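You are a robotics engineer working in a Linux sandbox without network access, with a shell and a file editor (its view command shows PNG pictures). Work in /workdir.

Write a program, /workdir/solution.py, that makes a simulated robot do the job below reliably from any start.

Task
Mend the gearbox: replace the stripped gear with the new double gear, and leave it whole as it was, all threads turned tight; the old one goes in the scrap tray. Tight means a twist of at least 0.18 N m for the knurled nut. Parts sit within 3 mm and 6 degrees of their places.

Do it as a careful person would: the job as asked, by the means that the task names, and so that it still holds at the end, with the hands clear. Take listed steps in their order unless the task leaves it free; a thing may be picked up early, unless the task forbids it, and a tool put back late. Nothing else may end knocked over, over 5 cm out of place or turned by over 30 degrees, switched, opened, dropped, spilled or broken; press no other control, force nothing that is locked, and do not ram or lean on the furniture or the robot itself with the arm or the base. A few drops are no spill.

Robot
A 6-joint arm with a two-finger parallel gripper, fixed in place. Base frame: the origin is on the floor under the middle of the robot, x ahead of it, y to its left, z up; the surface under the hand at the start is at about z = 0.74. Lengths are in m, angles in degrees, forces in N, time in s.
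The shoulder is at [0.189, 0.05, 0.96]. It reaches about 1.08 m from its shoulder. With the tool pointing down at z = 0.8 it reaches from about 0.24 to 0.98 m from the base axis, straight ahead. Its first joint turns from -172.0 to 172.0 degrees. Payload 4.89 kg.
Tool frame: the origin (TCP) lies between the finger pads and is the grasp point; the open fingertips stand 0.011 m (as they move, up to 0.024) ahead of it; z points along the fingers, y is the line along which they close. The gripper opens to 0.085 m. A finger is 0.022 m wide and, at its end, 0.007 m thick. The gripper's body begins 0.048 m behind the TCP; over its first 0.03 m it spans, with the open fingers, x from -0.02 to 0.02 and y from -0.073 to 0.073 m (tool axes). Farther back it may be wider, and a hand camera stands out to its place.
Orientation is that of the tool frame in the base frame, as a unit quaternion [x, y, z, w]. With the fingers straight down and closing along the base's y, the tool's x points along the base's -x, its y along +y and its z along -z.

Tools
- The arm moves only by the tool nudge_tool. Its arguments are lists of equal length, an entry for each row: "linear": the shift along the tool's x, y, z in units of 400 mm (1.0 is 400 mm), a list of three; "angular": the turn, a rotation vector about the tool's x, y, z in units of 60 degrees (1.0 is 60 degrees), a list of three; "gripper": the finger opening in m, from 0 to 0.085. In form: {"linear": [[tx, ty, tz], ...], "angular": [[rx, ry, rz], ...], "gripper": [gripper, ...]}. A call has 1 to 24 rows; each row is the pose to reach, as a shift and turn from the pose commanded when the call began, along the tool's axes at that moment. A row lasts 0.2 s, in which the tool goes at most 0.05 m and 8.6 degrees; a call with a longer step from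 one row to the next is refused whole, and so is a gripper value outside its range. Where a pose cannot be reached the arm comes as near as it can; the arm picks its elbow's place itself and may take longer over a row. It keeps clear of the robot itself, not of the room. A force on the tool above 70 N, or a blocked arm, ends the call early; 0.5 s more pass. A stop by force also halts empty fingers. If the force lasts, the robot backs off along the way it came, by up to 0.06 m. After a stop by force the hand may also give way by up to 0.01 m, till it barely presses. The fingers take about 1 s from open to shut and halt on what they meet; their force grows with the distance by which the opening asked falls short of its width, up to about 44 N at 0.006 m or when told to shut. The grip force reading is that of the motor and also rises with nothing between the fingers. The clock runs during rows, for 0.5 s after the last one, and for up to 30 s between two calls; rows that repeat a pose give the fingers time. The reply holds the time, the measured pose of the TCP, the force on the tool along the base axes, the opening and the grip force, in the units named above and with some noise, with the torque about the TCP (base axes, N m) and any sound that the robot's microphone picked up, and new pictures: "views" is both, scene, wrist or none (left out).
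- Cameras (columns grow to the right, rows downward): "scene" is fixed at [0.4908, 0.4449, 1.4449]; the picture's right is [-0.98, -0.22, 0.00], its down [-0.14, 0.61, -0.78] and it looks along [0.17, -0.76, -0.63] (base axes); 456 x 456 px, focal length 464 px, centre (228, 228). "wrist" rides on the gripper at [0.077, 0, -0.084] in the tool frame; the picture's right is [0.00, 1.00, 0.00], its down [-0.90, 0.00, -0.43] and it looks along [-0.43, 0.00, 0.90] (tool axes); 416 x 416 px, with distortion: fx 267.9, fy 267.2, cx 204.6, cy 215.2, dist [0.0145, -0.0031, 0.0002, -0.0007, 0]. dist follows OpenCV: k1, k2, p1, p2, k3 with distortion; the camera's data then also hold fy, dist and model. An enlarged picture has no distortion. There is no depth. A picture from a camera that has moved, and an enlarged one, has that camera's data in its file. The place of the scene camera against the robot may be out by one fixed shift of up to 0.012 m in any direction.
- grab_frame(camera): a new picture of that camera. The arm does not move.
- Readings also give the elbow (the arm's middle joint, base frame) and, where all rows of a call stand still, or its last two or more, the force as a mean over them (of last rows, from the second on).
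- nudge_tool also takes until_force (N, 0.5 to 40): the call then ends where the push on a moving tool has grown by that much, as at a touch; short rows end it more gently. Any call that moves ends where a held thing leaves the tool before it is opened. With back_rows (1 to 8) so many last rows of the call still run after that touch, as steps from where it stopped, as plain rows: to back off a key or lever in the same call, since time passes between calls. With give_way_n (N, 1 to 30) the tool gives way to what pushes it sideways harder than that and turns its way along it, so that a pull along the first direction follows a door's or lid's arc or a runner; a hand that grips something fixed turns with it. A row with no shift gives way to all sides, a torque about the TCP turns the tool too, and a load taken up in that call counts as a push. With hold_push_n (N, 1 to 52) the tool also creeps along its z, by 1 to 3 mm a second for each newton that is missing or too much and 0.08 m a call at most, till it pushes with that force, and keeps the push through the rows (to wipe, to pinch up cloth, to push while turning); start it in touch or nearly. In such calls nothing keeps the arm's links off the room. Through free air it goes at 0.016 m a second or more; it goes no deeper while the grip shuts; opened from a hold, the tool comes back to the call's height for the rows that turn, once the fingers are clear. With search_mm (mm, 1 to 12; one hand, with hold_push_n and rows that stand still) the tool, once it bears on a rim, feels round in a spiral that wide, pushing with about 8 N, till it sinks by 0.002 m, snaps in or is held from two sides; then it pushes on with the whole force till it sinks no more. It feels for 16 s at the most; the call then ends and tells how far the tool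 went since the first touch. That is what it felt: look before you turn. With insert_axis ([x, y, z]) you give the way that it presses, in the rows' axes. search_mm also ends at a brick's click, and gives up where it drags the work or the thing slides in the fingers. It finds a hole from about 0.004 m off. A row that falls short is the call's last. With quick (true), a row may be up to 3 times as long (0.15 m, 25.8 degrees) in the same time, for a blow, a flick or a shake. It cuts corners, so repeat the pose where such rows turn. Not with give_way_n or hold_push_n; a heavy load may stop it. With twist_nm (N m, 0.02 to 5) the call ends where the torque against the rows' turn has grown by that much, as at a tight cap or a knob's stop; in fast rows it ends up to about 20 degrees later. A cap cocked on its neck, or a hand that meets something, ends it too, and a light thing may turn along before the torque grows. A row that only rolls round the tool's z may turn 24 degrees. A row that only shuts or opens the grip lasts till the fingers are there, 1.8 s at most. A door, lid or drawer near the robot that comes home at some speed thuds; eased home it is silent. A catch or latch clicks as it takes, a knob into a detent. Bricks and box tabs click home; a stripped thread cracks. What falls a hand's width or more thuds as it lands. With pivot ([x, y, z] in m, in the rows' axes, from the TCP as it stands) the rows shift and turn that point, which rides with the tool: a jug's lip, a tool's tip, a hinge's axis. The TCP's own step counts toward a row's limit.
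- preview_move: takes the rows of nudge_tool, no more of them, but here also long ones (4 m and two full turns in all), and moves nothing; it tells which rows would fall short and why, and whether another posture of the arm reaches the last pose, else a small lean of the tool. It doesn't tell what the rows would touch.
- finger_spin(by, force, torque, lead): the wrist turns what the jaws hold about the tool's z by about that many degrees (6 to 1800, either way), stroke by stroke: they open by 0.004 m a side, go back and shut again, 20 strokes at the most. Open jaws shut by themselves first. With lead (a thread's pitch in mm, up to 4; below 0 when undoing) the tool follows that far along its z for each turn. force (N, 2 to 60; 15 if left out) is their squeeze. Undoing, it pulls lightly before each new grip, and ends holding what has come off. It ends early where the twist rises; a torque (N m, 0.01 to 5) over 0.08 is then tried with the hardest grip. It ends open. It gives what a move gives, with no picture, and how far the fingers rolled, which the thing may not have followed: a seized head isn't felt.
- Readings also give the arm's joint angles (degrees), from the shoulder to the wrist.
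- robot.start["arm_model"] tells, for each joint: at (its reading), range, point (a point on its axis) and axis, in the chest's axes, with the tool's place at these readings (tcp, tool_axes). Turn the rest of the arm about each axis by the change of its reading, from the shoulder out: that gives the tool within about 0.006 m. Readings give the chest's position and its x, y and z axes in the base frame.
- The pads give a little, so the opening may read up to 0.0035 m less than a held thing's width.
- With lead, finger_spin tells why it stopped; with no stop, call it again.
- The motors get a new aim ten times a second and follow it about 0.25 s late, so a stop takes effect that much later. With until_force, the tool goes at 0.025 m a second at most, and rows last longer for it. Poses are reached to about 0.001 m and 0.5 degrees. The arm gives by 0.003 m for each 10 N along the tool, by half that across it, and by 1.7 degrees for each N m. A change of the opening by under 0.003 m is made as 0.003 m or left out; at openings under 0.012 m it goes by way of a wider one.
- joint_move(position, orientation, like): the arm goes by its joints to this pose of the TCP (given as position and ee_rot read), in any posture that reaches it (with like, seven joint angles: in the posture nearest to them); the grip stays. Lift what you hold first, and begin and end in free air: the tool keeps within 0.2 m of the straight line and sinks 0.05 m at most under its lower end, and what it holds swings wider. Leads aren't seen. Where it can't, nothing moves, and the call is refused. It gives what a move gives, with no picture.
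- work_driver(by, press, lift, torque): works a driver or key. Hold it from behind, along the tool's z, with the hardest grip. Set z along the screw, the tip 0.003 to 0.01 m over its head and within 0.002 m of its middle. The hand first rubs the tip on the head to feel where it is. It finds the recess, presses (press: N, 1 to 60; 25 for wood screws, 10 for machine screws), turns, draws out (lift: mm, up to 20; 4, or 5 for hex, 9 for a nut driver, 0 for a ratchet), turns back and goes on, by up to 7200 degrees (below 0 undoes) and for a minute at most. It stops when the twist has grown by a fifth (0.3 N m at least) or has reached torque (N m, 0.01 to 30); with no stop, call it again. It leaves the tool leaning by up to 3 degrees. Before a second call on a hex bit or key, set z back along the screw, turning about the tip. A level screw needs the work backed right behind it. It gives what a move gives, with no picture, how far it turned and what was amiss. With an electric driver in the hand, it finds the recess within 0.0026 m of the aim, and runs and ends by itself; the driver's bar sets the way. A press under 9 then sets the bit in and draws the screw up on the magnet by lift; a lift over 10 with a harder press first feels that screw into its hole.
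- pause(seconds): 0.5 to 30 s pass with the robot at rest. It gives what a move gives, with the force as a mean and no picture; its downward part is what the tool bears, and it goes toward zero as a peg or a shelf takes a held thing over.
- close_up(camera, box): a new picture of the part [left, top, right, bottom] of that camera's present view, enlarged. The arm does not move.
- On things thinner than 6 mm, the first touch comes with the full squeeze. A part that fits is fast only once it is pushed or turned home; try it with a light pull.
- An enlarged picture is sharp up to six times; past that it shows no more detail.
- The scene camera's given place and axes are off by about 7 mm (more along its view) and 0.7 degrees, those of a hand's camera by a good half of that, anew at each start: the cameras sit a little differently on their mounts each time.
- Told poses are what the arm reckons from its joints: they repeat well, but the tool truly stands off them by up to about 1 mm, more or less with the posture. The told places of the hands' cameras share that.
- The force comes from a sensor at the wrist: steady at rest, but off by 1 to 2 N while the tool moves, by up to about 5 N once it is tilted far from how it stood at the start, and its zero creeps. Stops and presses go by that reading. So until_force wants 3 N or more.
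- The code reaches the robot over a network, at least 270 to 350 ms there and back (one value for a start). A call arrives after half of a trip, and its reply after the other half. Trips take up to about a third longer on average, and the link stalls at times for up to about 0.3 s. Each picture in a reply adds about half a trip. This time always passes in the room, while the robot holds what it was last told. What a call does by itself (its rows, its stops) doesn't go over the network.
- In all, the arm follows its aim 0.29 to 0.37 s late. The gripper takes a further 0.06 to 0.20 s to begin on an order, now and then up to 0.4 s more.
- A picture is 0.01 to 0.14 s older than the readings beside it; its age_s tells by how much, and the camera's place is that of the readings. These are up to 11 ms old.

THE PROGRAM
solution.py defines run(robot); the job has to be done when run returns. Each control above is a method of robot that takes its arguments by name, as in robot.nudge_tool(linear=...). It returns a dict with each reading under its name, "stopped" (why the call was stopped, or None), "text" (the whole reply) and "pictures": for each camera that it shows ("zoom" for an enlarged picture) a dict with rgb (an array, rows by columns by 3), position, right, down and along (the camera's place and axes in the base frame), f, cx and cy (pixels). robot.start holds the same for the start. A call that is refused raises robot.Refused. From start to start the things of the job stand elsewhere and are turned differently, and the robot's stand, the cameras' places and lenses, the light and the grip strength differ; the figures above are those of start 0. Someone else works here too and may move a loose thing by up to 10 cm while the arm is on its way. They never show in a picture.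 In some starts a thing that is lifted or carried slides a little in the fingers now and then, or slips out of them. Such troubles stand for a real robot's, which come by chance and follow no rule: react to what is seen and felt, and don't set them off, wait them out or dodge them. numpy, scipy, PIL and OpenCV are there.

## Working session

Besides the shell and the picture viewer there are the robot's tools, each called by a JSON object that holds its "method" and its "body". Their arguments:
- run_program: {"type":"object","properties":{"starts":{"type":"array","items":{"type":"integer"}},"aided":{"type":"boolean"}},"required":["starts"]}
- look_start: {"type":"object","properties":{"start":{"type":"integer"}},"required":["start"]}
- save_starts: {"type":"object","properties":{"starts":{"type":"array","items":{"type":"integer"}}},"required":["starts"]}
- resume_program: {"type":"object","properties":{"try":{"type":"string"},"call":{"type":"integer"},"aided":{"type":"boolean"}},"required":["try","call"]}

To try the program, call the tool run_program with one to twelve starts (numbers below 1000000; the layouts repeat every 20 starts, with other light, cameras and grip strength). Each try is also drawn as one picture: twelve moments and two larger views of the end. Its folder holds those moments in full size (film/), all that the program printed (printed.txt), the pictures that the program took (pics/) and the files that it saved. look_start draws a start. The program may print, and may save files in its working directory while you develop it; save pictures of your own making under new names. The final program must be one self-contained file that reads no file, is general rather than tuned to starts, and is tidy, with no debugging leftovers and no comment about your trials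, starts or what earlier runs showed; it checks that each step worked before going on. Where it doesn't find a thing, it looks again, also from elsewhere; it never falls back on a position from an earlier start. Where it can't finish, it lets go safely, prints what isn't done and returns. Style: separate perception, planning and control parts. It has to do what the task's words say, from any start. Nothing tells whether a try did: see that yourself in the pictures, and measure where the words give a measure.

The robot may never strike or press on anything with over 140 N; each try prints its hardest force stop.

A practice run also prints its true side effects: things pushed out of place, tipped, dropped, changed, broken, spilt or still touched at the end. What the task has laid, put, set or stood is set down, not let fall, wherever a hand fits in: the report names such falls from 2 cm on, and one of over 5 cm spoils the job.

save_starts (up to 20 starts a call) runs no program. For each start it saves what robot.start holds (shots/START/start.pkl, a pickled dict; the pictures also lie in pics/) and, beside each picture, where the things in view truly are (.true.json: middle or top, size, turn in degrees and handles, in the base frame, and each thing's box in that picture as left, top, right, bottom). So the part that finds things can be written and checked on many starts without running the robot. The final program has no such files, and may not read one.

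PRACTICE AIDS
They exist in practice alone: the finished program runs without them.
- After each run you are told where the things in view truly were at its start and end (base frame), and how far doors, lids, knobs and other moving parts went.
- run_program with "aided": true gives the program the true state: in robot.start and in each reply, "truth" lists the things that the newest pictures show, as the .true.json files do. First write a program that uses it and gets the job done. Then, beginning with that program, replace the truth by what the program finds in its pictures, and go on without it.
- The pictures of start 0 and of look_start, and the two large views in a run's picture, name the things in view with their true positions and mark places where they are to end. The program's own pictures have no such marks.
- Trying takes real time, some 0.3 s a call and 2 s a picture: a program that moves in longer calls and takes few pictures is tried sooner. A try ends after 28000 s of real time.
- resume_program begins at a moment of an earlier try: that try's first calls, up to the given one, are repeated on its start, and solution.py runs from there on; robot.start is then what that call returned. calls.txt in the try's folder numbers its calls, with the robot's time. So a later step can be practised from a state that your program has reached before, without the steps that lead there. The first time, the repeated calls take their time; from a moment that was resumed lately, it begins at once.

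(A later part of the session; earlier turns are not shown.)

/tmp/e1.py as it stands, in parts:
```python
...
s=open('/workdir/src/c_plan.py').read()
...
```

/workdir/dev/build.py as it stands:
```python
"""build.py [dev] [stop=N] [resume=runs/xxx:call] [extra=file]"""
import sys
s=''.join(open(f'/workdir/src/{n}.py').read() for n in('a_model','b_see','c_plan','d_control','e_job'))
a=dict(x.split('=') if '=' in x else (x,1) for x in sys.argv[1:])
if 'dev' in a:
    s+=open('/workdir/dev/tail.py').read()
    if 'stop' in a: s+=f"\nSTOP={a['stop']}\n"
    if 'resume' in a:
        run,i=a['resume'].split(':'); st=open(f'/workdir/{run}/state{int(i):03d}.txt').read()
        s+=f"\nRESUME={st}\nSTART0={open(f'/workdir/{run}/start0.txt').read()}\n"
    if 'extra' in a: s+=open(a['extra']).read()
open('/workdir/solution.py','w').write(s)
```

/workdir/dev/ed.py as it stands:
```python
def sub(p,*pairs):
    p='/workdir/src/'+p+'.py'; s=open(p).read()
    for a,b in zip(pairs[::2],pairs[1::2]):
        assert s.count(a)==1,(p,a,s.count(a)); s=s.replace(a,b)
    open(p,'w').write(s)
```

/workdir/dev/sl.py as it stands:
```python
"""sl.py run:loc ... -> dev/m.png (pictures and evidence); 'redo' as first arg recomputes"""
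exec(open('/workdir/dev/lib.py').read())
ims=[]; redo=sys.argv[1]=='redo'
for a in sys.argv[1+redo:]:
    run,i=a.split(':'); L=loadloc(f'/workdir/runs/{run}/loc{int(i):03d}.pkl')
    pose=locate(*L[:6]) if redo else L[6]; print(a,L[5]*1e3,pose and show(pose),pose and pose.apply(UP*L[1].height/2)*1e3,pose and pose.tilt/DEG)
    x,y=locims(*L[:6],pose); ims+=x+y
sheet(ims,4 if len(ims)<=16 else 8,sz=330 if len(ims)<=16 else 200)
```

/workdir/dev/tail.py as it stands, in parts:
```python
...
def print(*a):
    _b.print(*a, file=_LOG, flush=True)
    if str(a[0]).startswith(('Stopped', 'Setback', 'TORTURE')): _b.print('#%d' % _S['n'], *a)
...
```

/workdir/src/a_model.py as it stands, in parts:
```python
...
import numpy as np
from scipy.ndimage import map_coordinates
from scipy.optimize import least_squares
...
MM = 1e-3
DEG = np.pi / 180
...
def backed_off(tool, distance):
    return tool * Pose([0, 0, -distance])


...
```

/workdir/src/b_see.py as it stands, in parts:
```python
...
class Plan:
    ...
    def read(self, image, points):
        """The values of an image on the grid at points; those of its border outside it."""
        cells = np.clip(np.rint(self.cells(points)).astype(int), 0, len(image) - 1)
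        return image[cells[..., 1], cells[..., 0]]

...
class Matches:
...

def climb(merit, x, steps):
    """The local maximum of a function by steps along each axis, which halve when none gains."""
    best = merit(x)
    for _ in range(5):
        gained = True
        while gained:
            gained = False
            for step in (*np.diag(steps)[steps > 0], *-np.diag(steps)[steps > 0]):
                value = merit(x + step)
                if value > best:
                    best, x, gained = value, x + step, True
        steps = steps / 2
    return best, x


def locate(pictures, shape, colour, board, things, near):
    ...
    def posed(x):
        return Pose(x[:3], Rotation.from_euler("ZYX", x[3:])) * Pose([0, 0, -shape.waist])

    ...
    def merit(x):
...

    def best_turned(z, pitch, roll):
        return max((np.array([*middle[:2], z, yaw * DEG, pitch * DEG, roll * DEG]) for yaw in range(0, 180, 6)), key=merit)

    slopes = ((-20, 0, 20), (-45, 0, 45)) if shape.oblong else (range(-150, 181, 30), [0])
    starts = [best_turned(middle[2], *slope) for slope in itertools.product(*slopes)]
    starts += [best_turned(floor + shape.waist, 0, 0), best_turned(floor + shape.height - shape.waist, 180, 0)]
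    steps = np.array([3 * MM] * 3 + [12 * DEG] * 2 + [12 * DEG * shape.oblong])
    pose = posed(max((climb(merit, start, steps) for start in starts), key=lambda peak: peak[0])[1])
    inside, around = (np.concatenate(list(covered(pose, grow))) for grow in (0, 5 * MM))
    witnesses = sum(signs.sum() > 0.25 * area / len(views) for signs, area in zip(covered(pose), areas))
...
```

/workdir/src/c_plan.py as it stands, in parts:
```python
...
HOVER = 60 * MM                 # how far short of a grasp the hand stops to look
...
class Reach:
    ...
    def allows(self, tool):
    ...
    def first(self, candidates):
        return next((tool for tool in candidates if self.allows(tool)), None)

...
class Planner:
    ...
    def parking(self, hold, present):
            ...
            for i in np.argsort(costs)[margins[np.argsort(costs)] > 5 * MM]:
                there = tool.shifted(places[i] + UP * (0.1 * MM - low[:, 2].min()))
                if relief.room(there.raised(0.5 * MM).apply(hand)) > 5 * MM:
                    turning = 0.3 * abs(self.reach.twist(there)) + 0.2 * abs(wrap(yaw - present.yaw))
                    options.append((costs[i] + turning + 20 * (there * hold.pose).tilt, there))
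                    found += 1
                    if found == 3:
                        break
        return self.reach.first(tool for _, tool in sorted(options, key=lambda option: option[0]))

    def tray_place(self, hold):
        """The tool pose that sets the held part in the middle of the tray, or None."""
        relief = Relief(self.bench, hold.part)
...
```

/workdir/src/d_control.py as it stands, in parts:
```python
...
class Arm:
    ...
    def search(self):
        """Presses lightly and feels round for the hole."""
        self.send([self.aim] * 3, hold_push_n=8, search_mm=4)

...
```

View /workdir/dev/m.png

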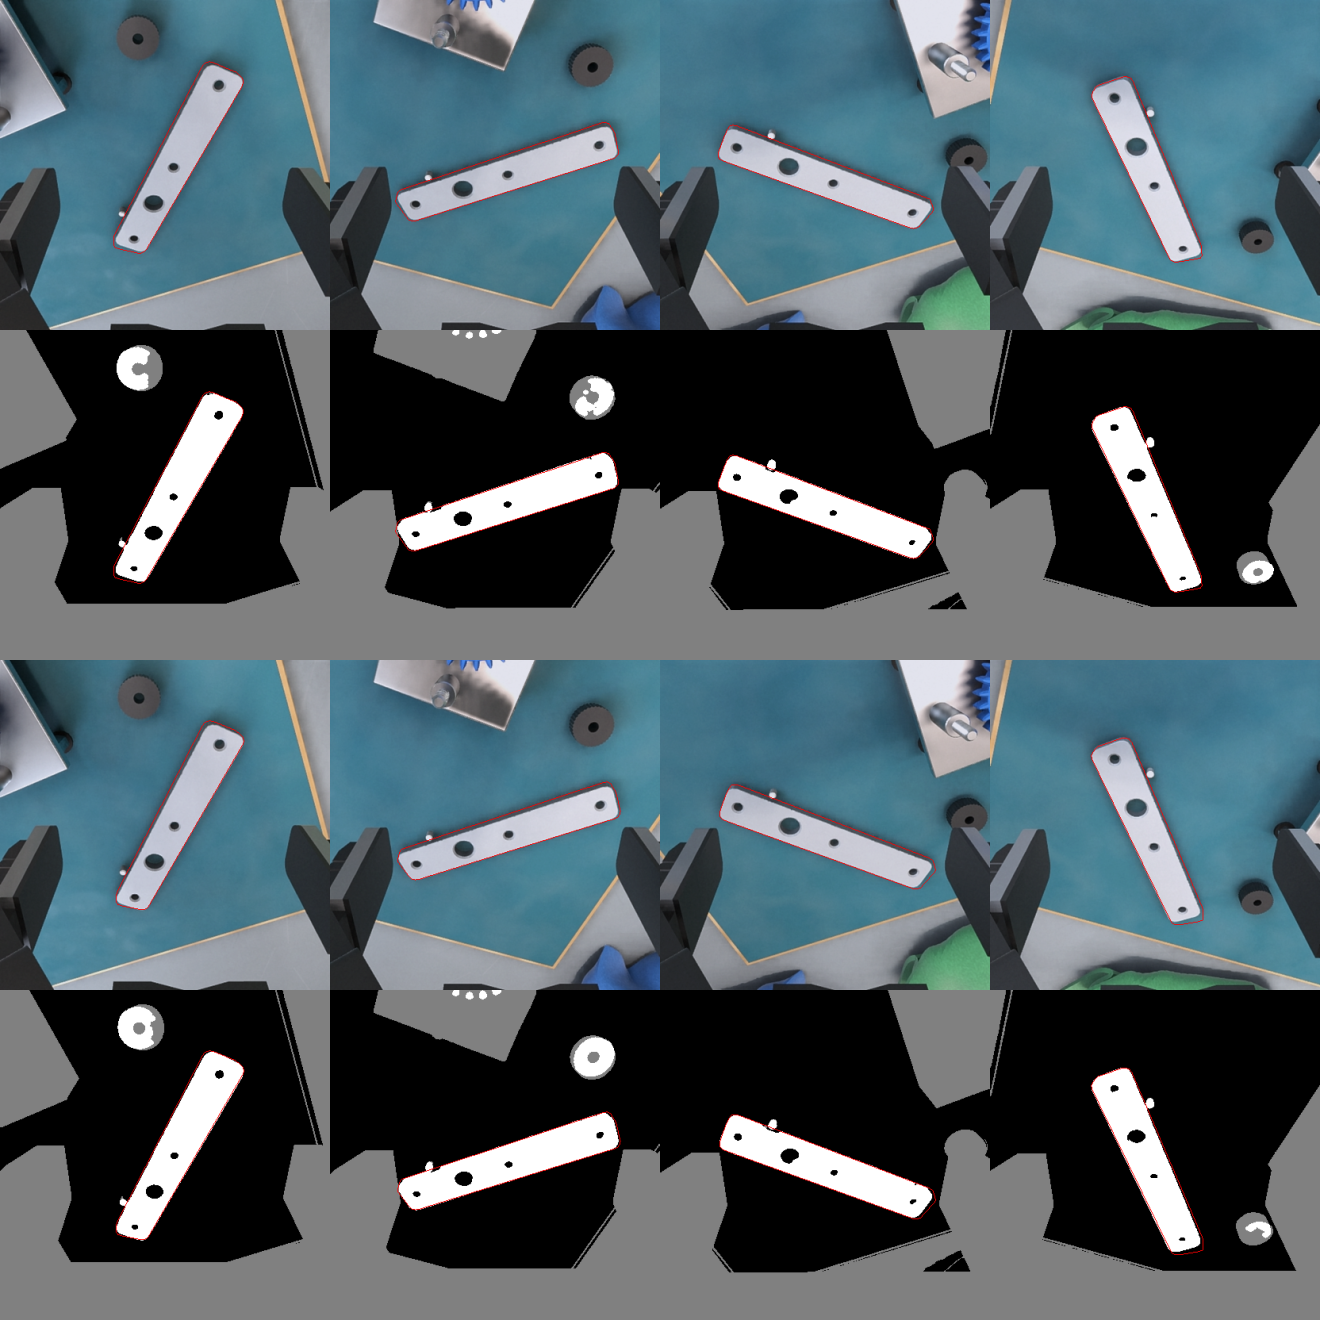

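```bash
cd /workdir && python3 - <<'EOF'
exec(open('/workdir/dev/ed.py').read())
sub('b_see','''def climb(merit, x, steps):
    """The local maximum of a function by steps along each axis, which halve when none gains."""
    best = merit(x)
    for _ in range(5):
        gained = True
        while gained:
            gained = False
            for step in (*np.diag(steps)[steps > 0], *-np.diag(steps)[steps > 0]):
''','''def climb(merit, x, steps):
    """The local maximum of a function, by the given steps either way; they halve when none gains."""
    best = merit(x)
    for _ in range(5):
        gained = True
        while gained:
            gained = False
            for step in (*steps, *-steps):
''')
sub('b_see','''    def best_turned(z, pitch, roll):
        return max((np.array([*middle[:2], z, yaw * DEG, pitch * DEG, roll * DEG]) for yaw in range(0, 180, 6)), key=merit)

    slopes = ((-20, 0, 20), (-45, 0, 45)) if shape.oblong else (range(-150, 181, 30), [0])
    starts = [best_turned(middle[2], *slope) for slope in itertools.product(*slopes)]
    starts += [best_turned(floor + shape.waist, 0, 0), best_turned(floor + shape.height - shape.waist, 180, 0)]
    steps = np.array([3 * MM] * 3 + [12 * DEG] * 2 + [12 * DEG * shape.oblong])
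    pose = posed(max((climb(merit, start, steps) for start in starts), key=lambda peak: peak[0])[1])
''','''    def peak(z, pitch, roll):
        start = max((np.array([*middle[:2], z, yaw * DEG, pitch * DEG, roll * DEG]) for yaw in range(0, 180, 6)), key=merit)
        steps = block_diag(3 * MM * Rotation.from_euler("z", -start[3]).as_matrix(), 12 * DEG * np.eye(3))
        return climb(merit, start, steps if shape.oblong else steps[:5])

    slopes = ((-20, 0, 20), (-45, 0, 45)) if shape.oblong else (range(-150, 181, 30), [0])
    peaks = [peak(middle[2], *slope) for slope in itertools.product(*slopes)]
    peaks += [peak(floor + shape.waist, 0, 0), peak(floor + shape.height - shape.waist, 180, 0)]
    pose = posed(max(peaks, key=lambda found: found[0])[1])
''')
sub('a_model','''from scipy.ndimage import''','''from scipy.linalg import block_diag
from scipy.ndimage import''')
sub('c_plan','''        return self.reach.first(tool for _, tool in sorted(options, key=lambda option: option[0]))

    def tray_place''','''        return self.reach.first(tool for _, tool in sorted(options, key=lambda option: option[0])
                                if self.reach.allows(backed_off(tool, HOVER)))

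    def tray_place''')
EOF
time python3 dev/tl.py '0[12][0-9]_start*' > /tmp/tl_new2.txt; cut -c1-150 /tmp/tl_new2.txt | grep -v "019_start42" | awk -F'|' '{print $1 "|" $3}'
```

```text
015_start13:1 double  true z798 tilt 0 | [-0.  -0.5 -1.5] tilt 1 2.3s
015_start3:1 bearing true z754 tilt 0 | [-0.1  1.4 -0. ] tilt 1 7.0s
015_start4:1 knurled true z757 tilt 0 | [-0.2  0.2  0.1] tilt 0 2.1s
016_start0:1 knurled true z757 tilt 0 | [ 0.1  1.8 -0.4] tilt 1 1.8s
016_start0:2 double  true z760 tilt 0 | [-0.3  0.9 -0.5] tilt 0 2.5s
016_start0:3 output  true z763 tilt 0 | [-0.5  1.9 -0.5] tilt 0 2.4s
016_start1:1 knurled true z757 tilt 0 | [-0.8 -1.  -0. ] tilt 0 1.9s
016_start1:2 knurled true z757 tilt 180 | [-1.4  0.1  0.4] tilt 179 2.0s
016_start1:3 knurled true z757 tilt 180 | [-1.1 -0.8  0.2] tilt 179 1.7s
016_start1:4 knurled true z757 tilt 180 | [-0.9 -0.5  0.2] tilt 180 1.7s
016_start10:1 strippe true z764 tilt 0 | [-0.7 -1.  -0.4] tilt 9 2.4s
016_start10:2 output  true z788 tilt 0 | [ -0.1   0.6 -25.5] tilt 0 2.5s
016_start11:1 strippe true z764 tilt 0 | [-0.2 -1.1 -0.4] tilt 6 2.4s
016_start11:2 double  true z778 tilt 53 | [ 1.3 -0.1  0.9] tilt 54 2.0s
016_start11:3 double  true z760 tilt 0 | [ 0.8 -0.6 -0.1] tilt 0 2.5s
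016_start11:4 bearing true z754 tilt 0 | [ 0.9 -0.2  0.3] tilt 1 6.6s
016_start15:1 strippe true z764 tilt 0 | [ 0.8 -4.3 -2.1] tilt 4 2.6s
016_start15:2 strippe true z764 tilt 0 | [ 0.2 -2.9 -0.9] tilt 5 2.5s
016_start15:3 strippe true z764 tilt 0 | [ 0.5 -1.7 -2. ] tilt 5 2.4s
016_start15:4 strippe true z764 tilt 0 | [ 0.9 -0.8 -2. ] tilt 4 2.4s
016_start15:5 double  true z760 tilt 0 | [-0.  -1.  -0.5] tilt 0 2.6s
016_start16:1 output  true z763 tilt 0 | [-0.5  1.2 -0.5] tilt 0 2.3s
016_start16:2 output  true z763 tilt 0 | [-0.2  1.  -0.5] tilt 0 2.3s
016_start2:1 knurled true z757 tilt 180 | [-1.7  0.6  0. ] tilt 179 1.9s
016_start2:2 knurled true z757 tilt 180 | [-1.7  0.4 -0.4] tilt 180 1.8s
016_start2:3 knurled true z763 tilt 147 | [-1.5  1.2 -0.3] tilt 147 2.1s
016_start2:4 knurled true z763 tilt 147 | [-1.4  1.2 -0.3] tilt 146 2.2s
016_start2:5 knurled true z763 tilt 147 | [-1.5  1.3 -0.3] tilt 147 2.1s
016_start2:6 knurled true z763 tilt 147 | [-1.5  1.2 -0.2] tilt 145 2.1s
016_start2:7 knurled true z763 tilt 147 | [-1.5  1.2 -0.2] tilt 144 2.2s
016_start2:8 knurled true z763 tilt 147 | [-1.4  1.2 -0.5] tilt 147 2.1s
016_start2:9 knurled true z763 tilt 147 | [-1.4  1.2 -0.5] tilt 146 2.0s
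016_start5:1 knurled true z757 tilt 180 | [ 0.5 -0.2 -0.6] tilt 180 2.0s
016_start5:2 output  true z763 tilt 0 | [-0.   0.2 -0.7] tilt 0 2.4s
016_start5:3 output  true z763 tilt 0 | [ 0.1  0.1 -0.7] tilt 0 2.4s
016_start5:4 output  true z763 tilt 0 | [-0.1 -0.6 -0.7] tilt 0 2.3s
016_start5:5 knurled true z757 tilt 0 | [ 0.6  0.5 -0.6] tilt 0 1.9s
016_start5:6 knurled true z763 tilt 90 | [-0.2 -0.2 -0.5] tilt 91 2.0s
016_start5:7 knurled true z757 tilt 0 | [-0.3 -0.4 -0.8] tilt 0 2.0s
016_start6:1 knurled true z757 tilt 180 | [ 0.  -0.1 -0.2] tilt 180 2.0s
016_start6:2 bearing true z754 tilt 0 | [ 0.2 -0.4 -0.2] tilt 0 7.5s
016_start6:3 output  true z763 tilt 0 | [-0.3 -0.5 -0.1] tilt 0 2.4s
016_start6:4 output  true z763 tilt 0 | [ 0.1 -1.  -0.1] tilt 0 2.4s
016_start6:5 bearing | NO TRUTH tilt 0 7.4s
016_start6:6 bearing | NO TRUTH tilt 0 7.0s
016_start6:7 bearing | NO TRUTH tilt 0 7.3s
016_start6:8 bearing | NO TRUTH tilt 0 6.5s
016_start6:9 bearing | NO TRUTH tilt 0 7.5s
016_start6:10 bearing | NO TRUTH tilt 1 6.6s
016_start6:11 bearing | NO TRUTH tilt 0 7.4s
016_start6:12 bearing | NO TRUTH tilt 0 7.9s
016_start6:13 bearing | NO TRUTH tilt 0 7.6s
016_start6:14 bearing | NO TRUTH tilt 0 7.4s
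016_start6:15 bearing | NO TRUTH tilt 0 6.6s
016_start6:16 bearing | NO TRUTH tilt 0 6.5s
016_start7:1 knurled true z831 tilt 0 | [-0.4 -1.1 -1. ] tilt 1 2.1s
016_start8:1 double  true z760 tilt 0 | [ 0.2  0.5 -0.7] tilt 0 2.5s
016_start8:2 double  true z760 tilt 0 | [-0.6  1.1 -0.7] tilt 0 2.3s
016_start8:3 double  true z779 tilt 58 | [-1.   0.1 -1.4] tilt 58 2.0s
016_start8:4 double  true z760 tilt 0 | [-0.1  1.2 -0.7] tilt 0 2.3s
017_start1:1 bearing true z779 tilt 0 | [ -1.   -0.6 -24.9] tilt 0 6.0s
017_start1:2 knurled true z782 tilt 0 | [ -1.3  -0.7 -24.9] tilt 0 1.9s
017_start12:1 bearing true z848 tilt 1 | [ 75.5  -9.2 -89.9] tilt 16 8.3s
017_start12:2 bearing true z754 tilt 0 | [ 0.8 -0.5  0.5] tilt 0 7.5s
017_start12:3 bearing true z754 tilt 0 | [ 0.7 -0.1  0.7] tilt 1 7.6s
017_start12:4 bearing true z754 tilt 0 | [ 1.5 -0.8  0.3] tilt 1 7.0s
017_start12:5 bearing true z754 tilt 0 | [ 1.6 -0.3  0.3] tilt 1 6.3s
017_start12:6 bearing true z754 tilt 0 | [ 1.6 -0.5  0.5] tilt 0 6.7s
017_start12:7 bearing true z754 tilt 0 | [ 1.1 -0.5  0.7] tilt 2 4.4s
017_start12:8 bearing true z754 tilt 0 | [ 1.1 -0.5  0.3] tilt 1 6.5s
017_start12:9 bearing true z754 tilt 0 | [ 1.4 -0.7  0.5] tilt 1 6.0s
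017_start12:10 bearing true z754 tilt 0 | [ 1.5 -0.9  0.5] tilt 1 6.1s
017_start12:11 bearing true z778 tilt 0 | [  0.2   0.2 -23.7] tilt 1 6.6s
017_start13:1 bearing true z846 tilt 0 | [ 58.7   3.6 -87.6] tilt 19 5.1s
017_start13:2 bearing true z846 tilt 0 | [ 58.6   3.1 -89.7] tilt 10 4.9s
017_start13:3 bearing true z756 tilt 1 | [ 0.2 -1.7  0.5] tilt 3 7.8s
017_start13:4 bearing true z754 tilt 0 | [-0.5 -1.6  0.4] tilt 0 8.5s
017_start13:5 bearing true z754 tilt 0 | [-0.6 -1.3  0.2] tilt 2 8.7s
017_start13:6 bearing true z754 tilt 0 | [-0.4 -1.1  0.2] tilt 1 8.1s
017_start13:7 bearing true z754 tilt 0 | [-0.6 -1.5  0.7] tilt 1 8.5s
017_start13:8 bearing true z754 tilt 0 | [-0.5 -1.3  0.4] tilt 1 9.2s
017_start13:9 bearing true z754 tilt 0 | [ 0.2 -0.5  0.1] tilt 0 8.0s
017_start13:10 bearing true z754 tilt 0 | [ 0.2 -1.   0.2] tilt 1 7.5s
017_start13:11 bearing true z754 tilt 0 | [ 0.2 -1.1  0.4] tilt 0 7.7s
017_start13:12 bearing true z754 tilt 0 | [ 0.3 -1.3  0.4] tilt 0 8.0s
017_start17:1 knurled true z831 tilt 0 | [ 0.7  0.6 -0.7] tilt 1 1.8s
017_start17:2 knurled true z757 tilt 0 | [ 1.6  1.1 -0.2] tilt 3 1.7s
017_start18:1 knurled true z757 tilt 0 | [-1.6  0.2 -0.6] tilt 0 1.9s
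017_start18:2 knurled true z792 tilt 0 | [-1.9 -0.  -0.6] tilt 0 2.1s
017_start18:3 knurled true z757 tilt 0 | [-1.2  0.3 -0.6] tilt 0 1.8s
017_start2:1 bearing true z763 tilt 6 | [-1.5  0.5  0.3] tilt 6 6.7s
017_start2:2 bearing true z754 tilt 180 | [-1.3  0.1  0.4] tilt 2 5.4s
017_start2:3 bearing true z754 tilt 180 | [-0.9  0.3 -0.5] tilt 0 5.1s
017_start2:4 bearing true z754 tilt 180 | [-1.3  0.2  0.4] tilt 4 5.4s
017_start2:5 bearing true z754 tilt 180 | [-1.1 -0.1  0.1] tilt 2 5.2s
017_start2:6 bearing true z754 tilt 180 | [-0.9  0.3  0.3] tilt 3 5.1s
017_start2:7 bearing true z754 tilt 180 | [-1.2  0.2  0.3] tilt 2 5.5s
017_start2:8 bearing true z754 tilt 180 | [-1.   0.5  0.4] tilt 4 5.2s
017_start2:9 bearing true z754 tilt 180 | [-1.3  0.4  0.4] tilt 2 5.5s
017_start2:10 bearing true z754 tilt 180 | [-1.3  0.4  0.6] tilt 3 5.5s
017_start2:11 bearing true z754 tilt 180 | [-1.1  0.1 -0.1] tilt 1 5.5s
017_start2:12 bearing true z754 tilt 180 | [-1.3  0.4  0.9] tilt 6 5.5s
017_start2:13 bearing true z754 tilt 180 | [-1.1 -0.1 -0.1] tilt 1 5.4s
017_start3:1 bearing true z754 tilt 0 | [-0.6  1.2  0.3] tilt 2 6.9s
017_start3:2 double  true z765 tilt 12 | [-0.   1.8  0.2] tilt 12 2.5s
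017_start3:3 bearing true z754 tilt 0 | [-0.7  1.8 -0.2] tilt 0 6.7s
017_start3:4 bearing true z754 tilt 0 | [-0.2  1.7 -0. ] tilt 0 6.1s
017_start3:5 bearing true z754 tilt 0 | [ 0.1  1.3 -0.3] tilt 0 6.3s
017_start3:6 knurled true z757 tilt 0 | [-0.5  1.3 -0.2] tilt 0 2.1s
017_start4:1 bearing true z754 tilt 0 | [-0.1  0.9 -0. ] tilt 0 6.1s
017_start4:2 output  true z763 tilt 0 | [-0.9  0.7 -0.1] tilt 0 2.3s
017_start4:3 output  true z763 tilt 0 | [-0.5  0.2 -0.1] tilt 0 2.4s
017_start5:1 knurled true z792 tilt 0 | [-0.5 -0.1 -0.3] tilt 2 2.2s
017_start5:2 output  true z763 tilt 0 | [-0.3 -0.3 -0.6] tilt 0 2.3s
017_start5:3 double  true z760 tilt 0 | [-0.3  0.1  0.7] tilt 3 2.3s
017_start5:4 double  true z760 tilt 0 | [-0.   0.2 -0.5] tilt 0 2.5s
017_start6:1 knurled true z757 tilt 180 | [ 0.4 -0.4  0.1] tilt 179 2.0s
017_start6:2 knurled true z757 tilt 0 | [-0.5 -0.4 -0.1] tilt 0 2.0s
017_start6:3 knurled true z763 tilt 90 | [ 0.6 -0.4 -0. ] tilt 89 1.9s
017_start6:4 knurled true z757 tilt 0 | [ 0.2 -0.1 -0.1] tilt 0 1.9s
017_start8:1 bearing true z754 tilt 0 | [-0.2  1.3 -0.7] tilt 0 4.7s
017_start8:2 bearing true z754 tilt 0 | [ 0.   0.7 -0.6] tilt 0 4.7s
017_start8:3 bearing true z754 tilt 0 | [-0.4  0.9 -0.6] tilt 0 5.8s
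018_start24:1 output  | NO TRUTH tilt 0 2.1s
018_start27:1 knurled | NO TRUTH tilt 1 1.7s
019_start32:1 knurled | NO TRUTH tilt 0 1.8s
019_start39:1 double  | NO TRUTH tilt 0 2.4s
020_start42:1 knurled | NO TRUTH tilt 1 2.0s
021_start45:1 bearing | NO TRUTH tilt 0 6.6s
021_start47:1 output  | NO TRUTH tilt 0 2.2s
021_start53:1 knurled | NO TRUTH tilt 0 1.8s
021_start53:2 knurled | NO TRUTH tilt 90 1.8s
021_start53:3 knurled | NO TRUTH tilt 0 1.8s
021_start53:4 knurled | NO TRUTH tilt 90 1.8s
021_start53:5 knurled | NO TRUTH tilt 0 2.0s
021_start53:6 knurled | NO TRUTH tilt 90 1.7s
021_start53:7 knurled | NO TRUTH tilt 0 2.0s
real	5m4.262s
user	9m55.910s
sys	0m7.144s
```

```bash
cd /workdir && python3 dev/sl.py redo 017_start12:1 017_start13:1
```

```text
017_start12:1 [ 630.63 -403.46  800.53] [ 710.36 -409.18  754.26] yaw 90.75 tilt [16.27  0.21] [ 711.5  -409.17  758.09] 16.5
017_start13:1 [ 633.41 -446.12  800.43] [ 692.44 -445.2   754.58] yaw 83.25 tilt [18.29 -2.16] [ 693.72 -445.35  758.37] 18.749999999999957
```

View /workdir/dev/m.png

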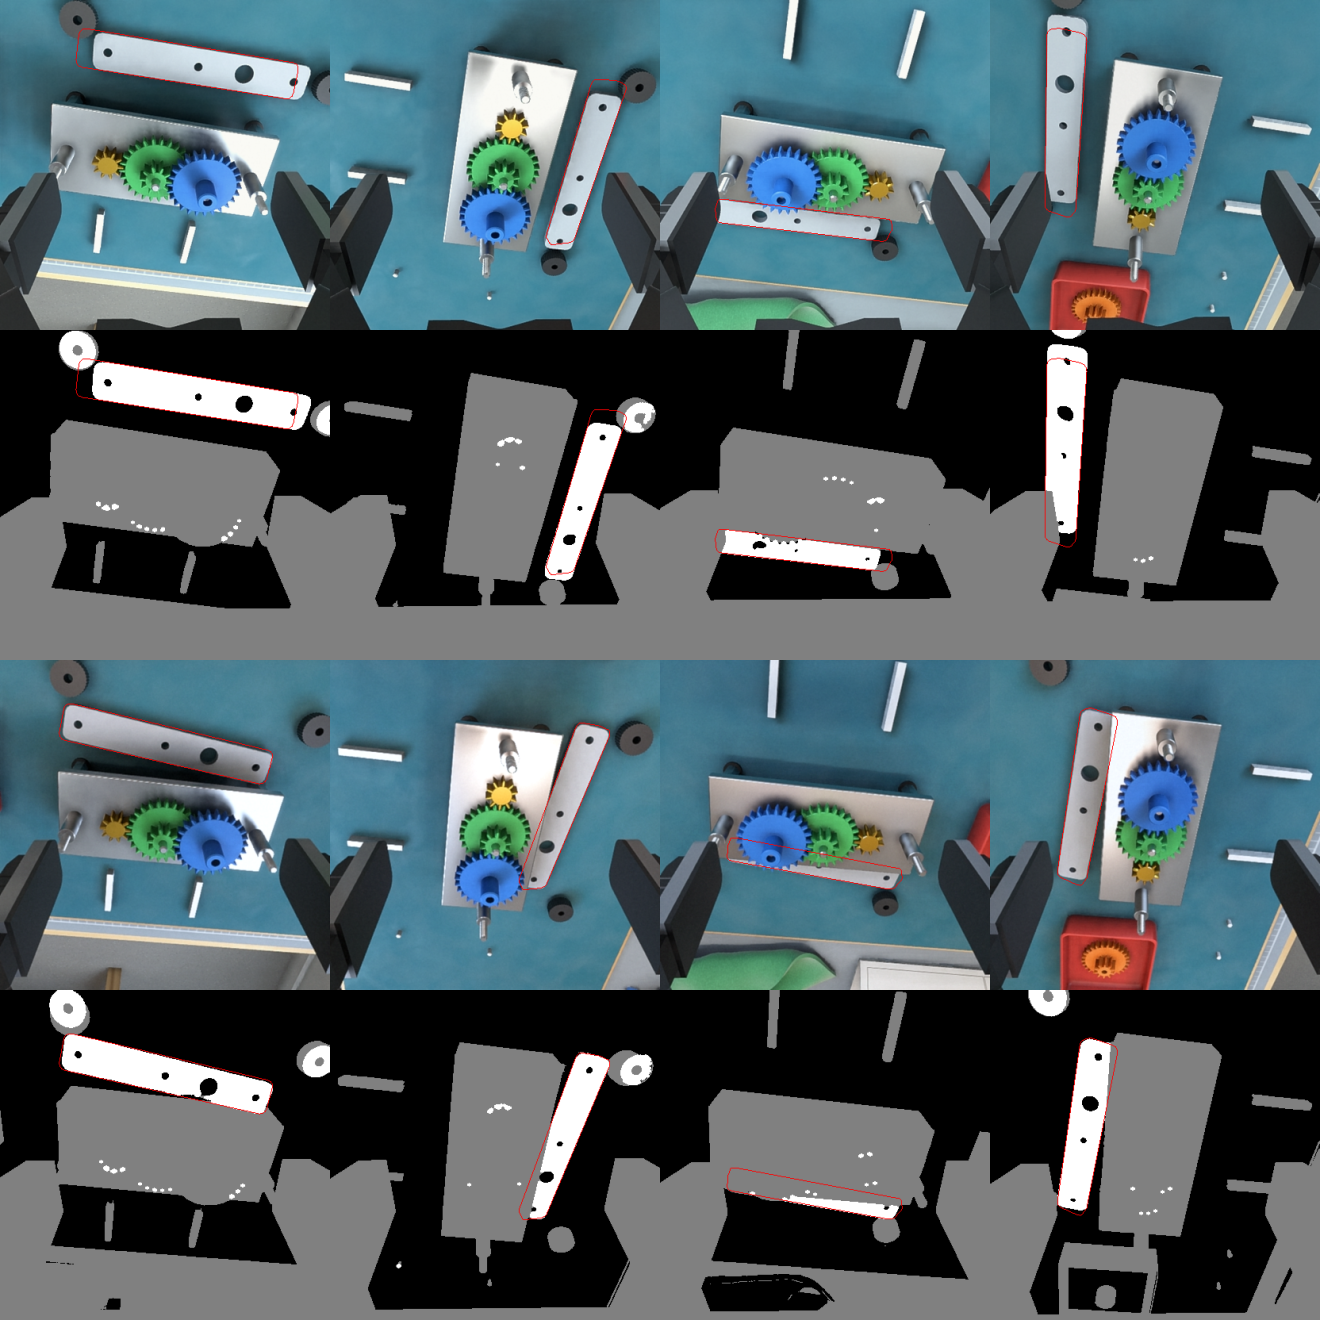

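```bash
cd /workdir && python3 - <<'EOF'
exec(open('/workdir/dev/ed.py').read())
sub('b_see','''    def peak(z, pitch, roll):
        start = max((np.array([*middle[:2], z, yaw * DEG, pitch * DEG, roll * DEG]) for yaw in range(0, 180, 6)), key=merit)
        steps = block_diag(3 * MM * Rotation.from_euler("z", -start[3]).as_matrix(), 12 * DEG * np.eye(3))
        return climb(merit, start, steps if shape.oblong else steps[:5])

    slopes = ((-20, 0, 20), (-45, 0, 45)) if shape.oblong else (range(-150, 181, 30), [0])
    peaks = [peak(middle[2], *slope) for slope in itertools.product(*slopes)]
    peaks += [peak(floor + shape.waist, 0, 0), peak(floor + shape.height - shape.waist, 180, 0)]
    pose = posed(max(peaks, key=lambda found: found[0])[1])
''','''    def peak(place, pitch, roll):
        start = max((np.append(place, np.array([yaw, pitch, roll]) * DEG) for yaw in range(0, 180, 6)), key=merit)
        steps = block_diag(3 * MM * Rotation.from_euler("z", -start[3]).as_matrix(), 12 * DEG * np.eye(3))
        return climb(merit, start, steps if shape.oblong else steps[:5])

    slopes = ((-20, 0, 20), (-45, 0, 45)) if shape.oblong else (range(-150, 181, 30), [0])
    free = max((peak(middle, *slope) for slope in itertools.product(*slopes)), key=merit)
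    flat = [peak([*free[:2], floor + rise], pitch, 0)
            for rise, pitch in ((shape.waist, 0), (shape.height - shape.waist, 180))]
    pose = posed(max([free, *flat], key=merit))
''')
sub('b_see','''        steps = steps / 2
    return best, x
''','''        steps = steps / 2
    return x
''')
EOF
time python3 dev/tl.py '0[12][0-9]_start*' > /tmp/tl_new3.txt; python3 - <<'EOF'
import re
a=open('/tmp/tl_new2.txt').read().split('\n'); b=open('/tmp/tl_new3.txt').read().split('\n')
for x,y in zip(a,b):
    if not x: continue
    f=lambda s:(int(re.search(r'tilt (\d+)',s.split('|')[2]).group(1)) if 'tilt' in s.split('|')[2] else -99)
    if abs(f(x)-f(y))>1: print(x.split('|')[0],x.split('|')[2],'=>',y.split('|')[2])
EOF
```

```text
016_start15:2 strippe true z764 tilt 0   [ 0.2 -2.9 -0.9] tilt 5 2.5s =>  [-0.1 -3.3 -1.8] tilt 3 2.4s
016_start6:16 bearing   NO TRUTH tilt 0 6.5s =>  NO TRUTH tilt 2 5.5s
017_start12:1 bearing true z848 tilt 1   [ 75.5  -9.2 -89.9] tilt 16 8.3s =>  [ 75.7 -20.3 -92.5] tilt 5 5.9s
017_start13:1 bearing true z846 tilt 0   [ 58.7   3.6 -87.6] tilt 19 5.1s =>  None 4.2s
017_start13:2 bearing true z846 tilt 0   [ 58.6   3.1 -89.7] tilt 10 4.9s =>  [ 58.3   2.5 -87.8] tilt 19 5.0s
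017_start13:3 bearing true z756 tilt 1   [ 0.2 -1.7  0.5] tilt 3 7.8s =>  [ 0.2 -1.5  0.3] tilt 5 7.4s
017_start2:4 bearing true z754 tilt 180   [-1.3  0.2  0.4] tilt 4 5.4s =>  [-1.3  0.2  0.1] tilt 1 5.1s
017_start2:10 bearing true z754 tilt 180   [-1.3  0.4  0.6] tilt 3 5.5s =>  [-1.   0.4 -0.1] tilt 0 5.0s
017_start2:12 bearing true z754 tilt 180   [-1.3  0.4  0.9] tilt 6 5.5s =>  [-1.1  0.2 -0.1] tilt 1 5.1s
real	4m44.931s
user	9m17.297s
sys	0m7.627s
```

```bash
cd /workdir && cat dev/torture.py && cat dev/tail.py | head -120 && python3 dev/build.py dev && python3 -c "import solution"
```

```text
# practice harness: lets parts go on purpose
_T = {'left': 4, 'p': 0.11, 'rng': None}
_ga = _Spy.__getattr__
def _ga2(s, name):
    f = _ga(s, name)
    if name != 'nudge_tool': return f
    def call(**k):
        j = _S['job']
        if _T['rng'] is None: _T['rng'] = np.random.default_rng(int(s.start['pictures']['wrist']['rgb'].sum()) + _S['n'])
        rng = _T['rng']; n = len(k['linear'])
        free = not (set(k) - {'linear', 'angular', 'gripper', 'until_force', 'give_way_n'})
        if j.hold and j.arm.held_width and free and n >= 4 and _T['left'] and k['gripper'][0] == 0:
            i = int(rng.integers(1, n - 1)); dz = -k['linear'][i][2] * 0.4
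            low = j.hold.corners(j.arm.aim)[:, 2].min() + dz - j.bench.board_z
            down = k['linear'][-1][2] * 0.4 > 0.005
            if low > 0.02 and rng.random() < _T['p'] * (0.3 if down else 1) * (2.2 if j.hold.part is j.bench.bridge else 1):
                _T['left'] -= 1; m = min(n, i + 3); w = min(j.arm.held_width + 0.007, 0.085)
                k = dict(linear=k['linear'][:m] + [k['linear'][m - 1]] * 2, angular=k['angular'][:m] + [k['angular'][m - 1]] * 2, gripper=[0.0] * i + [w] * (m + 2 - i))
                r = dict(f(**k)); r['stopped'] = 'the held thing left the tool'; j.arm.grip = w
                print('TORTURE drop', j.hold.part.name, 'from %.0f mm' % (low * 1e3), 'rel', (j.bench.frame.inv().apply(r['position'])[:2] * 1e3).round()); return r
        return f(**k)
    return call
_Spy.__getattr__ = _ga2


# ---------------- dev logging (not part of the final program)
import pickle, time as _time, os
import builtins as _b
_LOG = open('log.txt', 'w')
def print(*a):
    _b.print(*a, file=_LOG, flush=True)
    if str(a[0]).startswith(('Stopped', 'Setback', 'TORTURE')): _b.print('#%d' % _S['n'], *a)
np.set_printoptions(precision=2, suppress=True, linewidth=200)
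_S = {'n': 0, 'job': None, 'fits': 0, 'locs': 0, 'T0': _time.time()}
def _show(pose, ref=Pose()):
    if pose is None: return 'None'
    q = ref.inv() * pose; z = q.rot.apply(UP); return '%s yaw %.2f tilt %.1f to %.0f' % (q.p * 1e3, q.yaw / DEG, q.tilt / DEG, np.arctan2(z[1], z[0]) / DEG)
class _Spy:
    def __init__(s, r): s.r = r; s.start = r.start; s.Refused = r.Refused; s.last = r.start; s.seen = {}
    def __getattr__(s, name):
        def call(**k):
            _S['n'] += 1
            r = getattr(s.r, name)(**k)
            if name == 'finger_spin' and 'keys' not in _S: _S['keys'] = 1; print('    keys', {a: b for a, b in r.items() if a not in ('truth', 'text', 'pictures')})
            if 'position' in r:
                s.last = r
                o = {a: b for a, b in k.items() if a not in ('linear', 'angular', 'gripper')}
                extra = [l for l in r['text'].split('\n') if not l.startswith(('t:', 'position', 'ee_rot', 'ft_force', 'mean force', 'torque', 'opening', 'grasp_force', 'joint', 'elbow', 'chest'))]
                ex = ' | '.join(extra).replace("the force on the tool changed by as much as was asked; the commanded pose now lies on the row's line, as far along as the tool got", 'FORCE')
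                P = Pose(r['position'], Rotation.from_quat(r['ee_rot']))
                print('   #%d t%.0f %s %s -> %s yaw%.1f s%.0f F%s Tz%.2f o%.1f %s' % (_S['n'], r['t'], name[:5], o or '', np.array(r['position']) * 1e3, P.yaw / DEG, slant(P) / DEG, np.array(r.get('mean force', r['ft_force'])), r['torque'][2], r['opening'] * 1e3, ex))
            for i, t in enumerate(r.get('truth', [])):
                if any(w in t['name'] for w in ('gear', 'nut', 'bridge', 'tray')) and 'centre' in t and 'board' not in t['name'] and 'leaf' not in t['name']:
                    key = (t['name'], tuple(t['centre']), t.get('yaw'), t.get('tilt'))
                    c = np.array(t['centre']); tp = np.array(s.last.get('position', [0, 0, 0]))
                    if key not in s.seen:
                        s.seen[key] = 1
                        rel = ('rel %s' % (Pose(tp, Rotation.from_quat(s.last['ee_rot'])).inv().apply(c) * 1e3).round(0)) if np.linalg.norm(c - tp) < 0.06 else ''
                        print('      TRUE', *key, rel)
            return r
        return call
def _nm(x): return [n for n, v in globals().items() if v is x][0]
def _pk(p): return None if p is None else (p.p.tolist(), p.rot.as_quat().tolist())
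def _up(p): return None if p is None else Pose(p[0], Rotation.from_quat(p[1]))
def _pic(picture): return dict(rgb=picture.rgb.clip(0, 255).astype(np.uint8), clear=picture.clear, f=picture.focal, c=picture.centre, told=(picture.told.p, picture.told.rot), cam=(picture.camera.p, picture.camera.rot))
_fit = fit
def fit(picture, shape, colour, guess, *a, **k):
    pose, q = _fit(picture, shape, colour, guess, *a, **k)
    nm = _nm(shape); cn = _nm(colour)
    _S['fits'] += 1; j = _S['job']
    print('    fit%d #%d %s %s q%.2f %s | d %s' % (_S['fits'], _S['n'], nm, cn, q, _show(pose), (pose.p - guess.p) * 1e3))
    pickle.dump(dict(_pic(picture), shape=nm, colour=cn, guess=(guess.p, guess.rot), pose=(pose.p, pose.rot), q=q, plays=(a, k), tool=(j.arm.pose.p, j.arm.pose.rot), opening=j.arm.opening, board_z=j.bench.board_z, n=_S['n'], state=_state(j)), open('fit%03d.pkl' % _S['fits'], 'wb'))
    return pose, q
_loc = locate
def locate(pictures, shape, colour, board, things, near):
    t0 = _time.process_time(); pose = _loc(pictures, shape, colour, board, things, near); _S['locs'] += 1
    print('    loc%d #%d %s near %s -> %s mid %s (%.1f s)' % (_S['locs'], _S['n'], _nm(shape), near * 1e3, _show(pose), pose and pose.apply(UP * shape.height / 2) * 1e3, _time.process_time() - t0))
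    pickle.dump(dict(pictures=[_pic(p) for p in pictures], shape=_nm(shape), colour=_nm(colour), board=_pk(board), things=[(_nm(c), s) for c, s in things], near=near, pose=_pk(pose), state=_state(_S['job'])), open('loc%03d.pkl' % _S['locs'], 'wb'))
    return pose
_cal = calibrate
def calibrate(pictures, frame):
    m, f, q = _cal(pictures, frame); print('    calib', len(pictures), m.p * 1e3, m.rot.as_rotvec() / DEG, _show(f), 'q%.2f' % q); return m, f, q
def _state(j):
    b = j.bench
    return dict(left=len(j.steps), n=_S['n'], z=float(b.board_z), gains=j.eyes.gains.tolist(), poses=[_pk(p) for p in (b.board, b.frame, b.tray, j.eyes.mount)], fixtures=[np.round(f, 4).tolist() for f in b.fixtures],
                parts=[(p.seated, _pk(p.pose), None if p.last_place is None else np.array(p.last_place).tolist(), bool(p.tumbled)) for p in b.parts])
def _restore(j, st):
    b = j.bench; b.board_z = st['z']; board, b.frame, b.tray, j.eyes.mount = map(_up, st['poses']); b.place_board(board); j.eyes.gains = np.array(st['gains'])
    b.fixtures = [np.array(f) for f in st['fixtures']]
    for p, (s, q, last, t) in zip(b.parts, st['parts']): p.seated = s; p.pose = _up(q); p.last_place = None if last is None else np.array(last); p.tumbled = t
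    j.steps = j.steps[-st['left']:]; j.measured = True; _S['n'] = st['n']
def _trace(name):
    f = getattr(Job, name)
    def g(self, *a, **k):
        if name == 'sight_gearbox' and self.measured: open('state%03d.txt' % _S['n'], 'w').write(repr(_state(self)))
        print('  >', name, *[getattr(x, 'name', '') for x in a], *(['after', _S['n'], 'real %.0f' % (_time.time() - _S['T0'])] if name == 'sight_gearbox' else [])); r = f(self, *a, **k)
        if name == 'check_grip': print('    held', r, _show(hand_pose([0, 0, 0], 0) * self.hold.pose))
        if name in ('is_home', 'inspect'): print('    =', r)
        if name == 'aim_at': print('    grasp', _show(r[0]), 'slant %.0f' % (slant(r[0]) / DEG), 'w %.0f' % (r[1].grip.width * 1e3), _show(hand_pose([0, 0, 0], 0) * r[1].pose))
        if name == 'take_stock':
            for p in self.bench.parts:
                if not p.seated: print('    stock', p.name, _show(p.pose), 'tumbled' if p.tumbled else '')
        return r
    setattr(Job, name, g)
for _n in [n for n in vars(Job) if callable(getattr(Job, n)) and n not in ('work', 'persist', 'go', 'look_from', 'let_go', 'evidence', 'is_there', 'small_teeth', 'is_scrapped', 'empty_hand') and not n.startswith('_')]: _trace(_n)
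RESUME = START0 = None
STOP = 11
_init = Job.__init__
def _new_init(self, robot):
    _S['job'] = self; _init(self, robot)
    if RESUME: _restore(self, RESUME)
    if STOP < 11: self.steps = self.steps[:STOP - 11]
Job.__init__ = _new_init
_run = run
def run(robot):
    spy = _Spy(robot)
    if START0:
        spy.start = dict(robot.start); spy.start['arm_model'] = START0['arm_model']; spy.start['chest position'] = START0['chest position']; spy.start['chest axes'] = START0['chest axes']
        now = Pose(robot.start['position'], Rotation.from_quat(robot.start['ee_rot'])); cam = now * _up(START0['camera']); m = cam.rot.as_matrix()
        lens = dict(START0['lens'], rgb=np.zeros((416, 416, 3), np.uint8), position=cam.p, right=m[:, 0], down=m[:, 1], along=m[:, 2]); spy.start['pictures'] = {'wrist': lens, 'scene': {'rgb': np.zeros((456, 456, 3), np.uint8)}}
    else:
        d = robot.start; lens = {k: (v.tolist() if hasattr(v, 'tolist') else v) for k, v in d['pictures']['wrist'].items() if k != 'rgb'}
        open('start0.txt', 'w').write(repr(dict(arm_model=d['arm_model'], lens=lens, camera=_pk(Pose(d['position'], Rotation.from_quat(d['ee_rot'])).inv() * told_camera(d['pictures']['wrist'])), **{k: d[k] for k in ('chest position', 'chest axes')})))
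    if START0: open('start0.txt', 'w').write(repr(START0))
    try: _run(spy)
    except Exception:
        import traceback; print(traceback.format_exc()); raise
    _b.print('real', round(_time.time() - _S['T0']), 'calls', _S['n'], 't', spy.last['t'])
```

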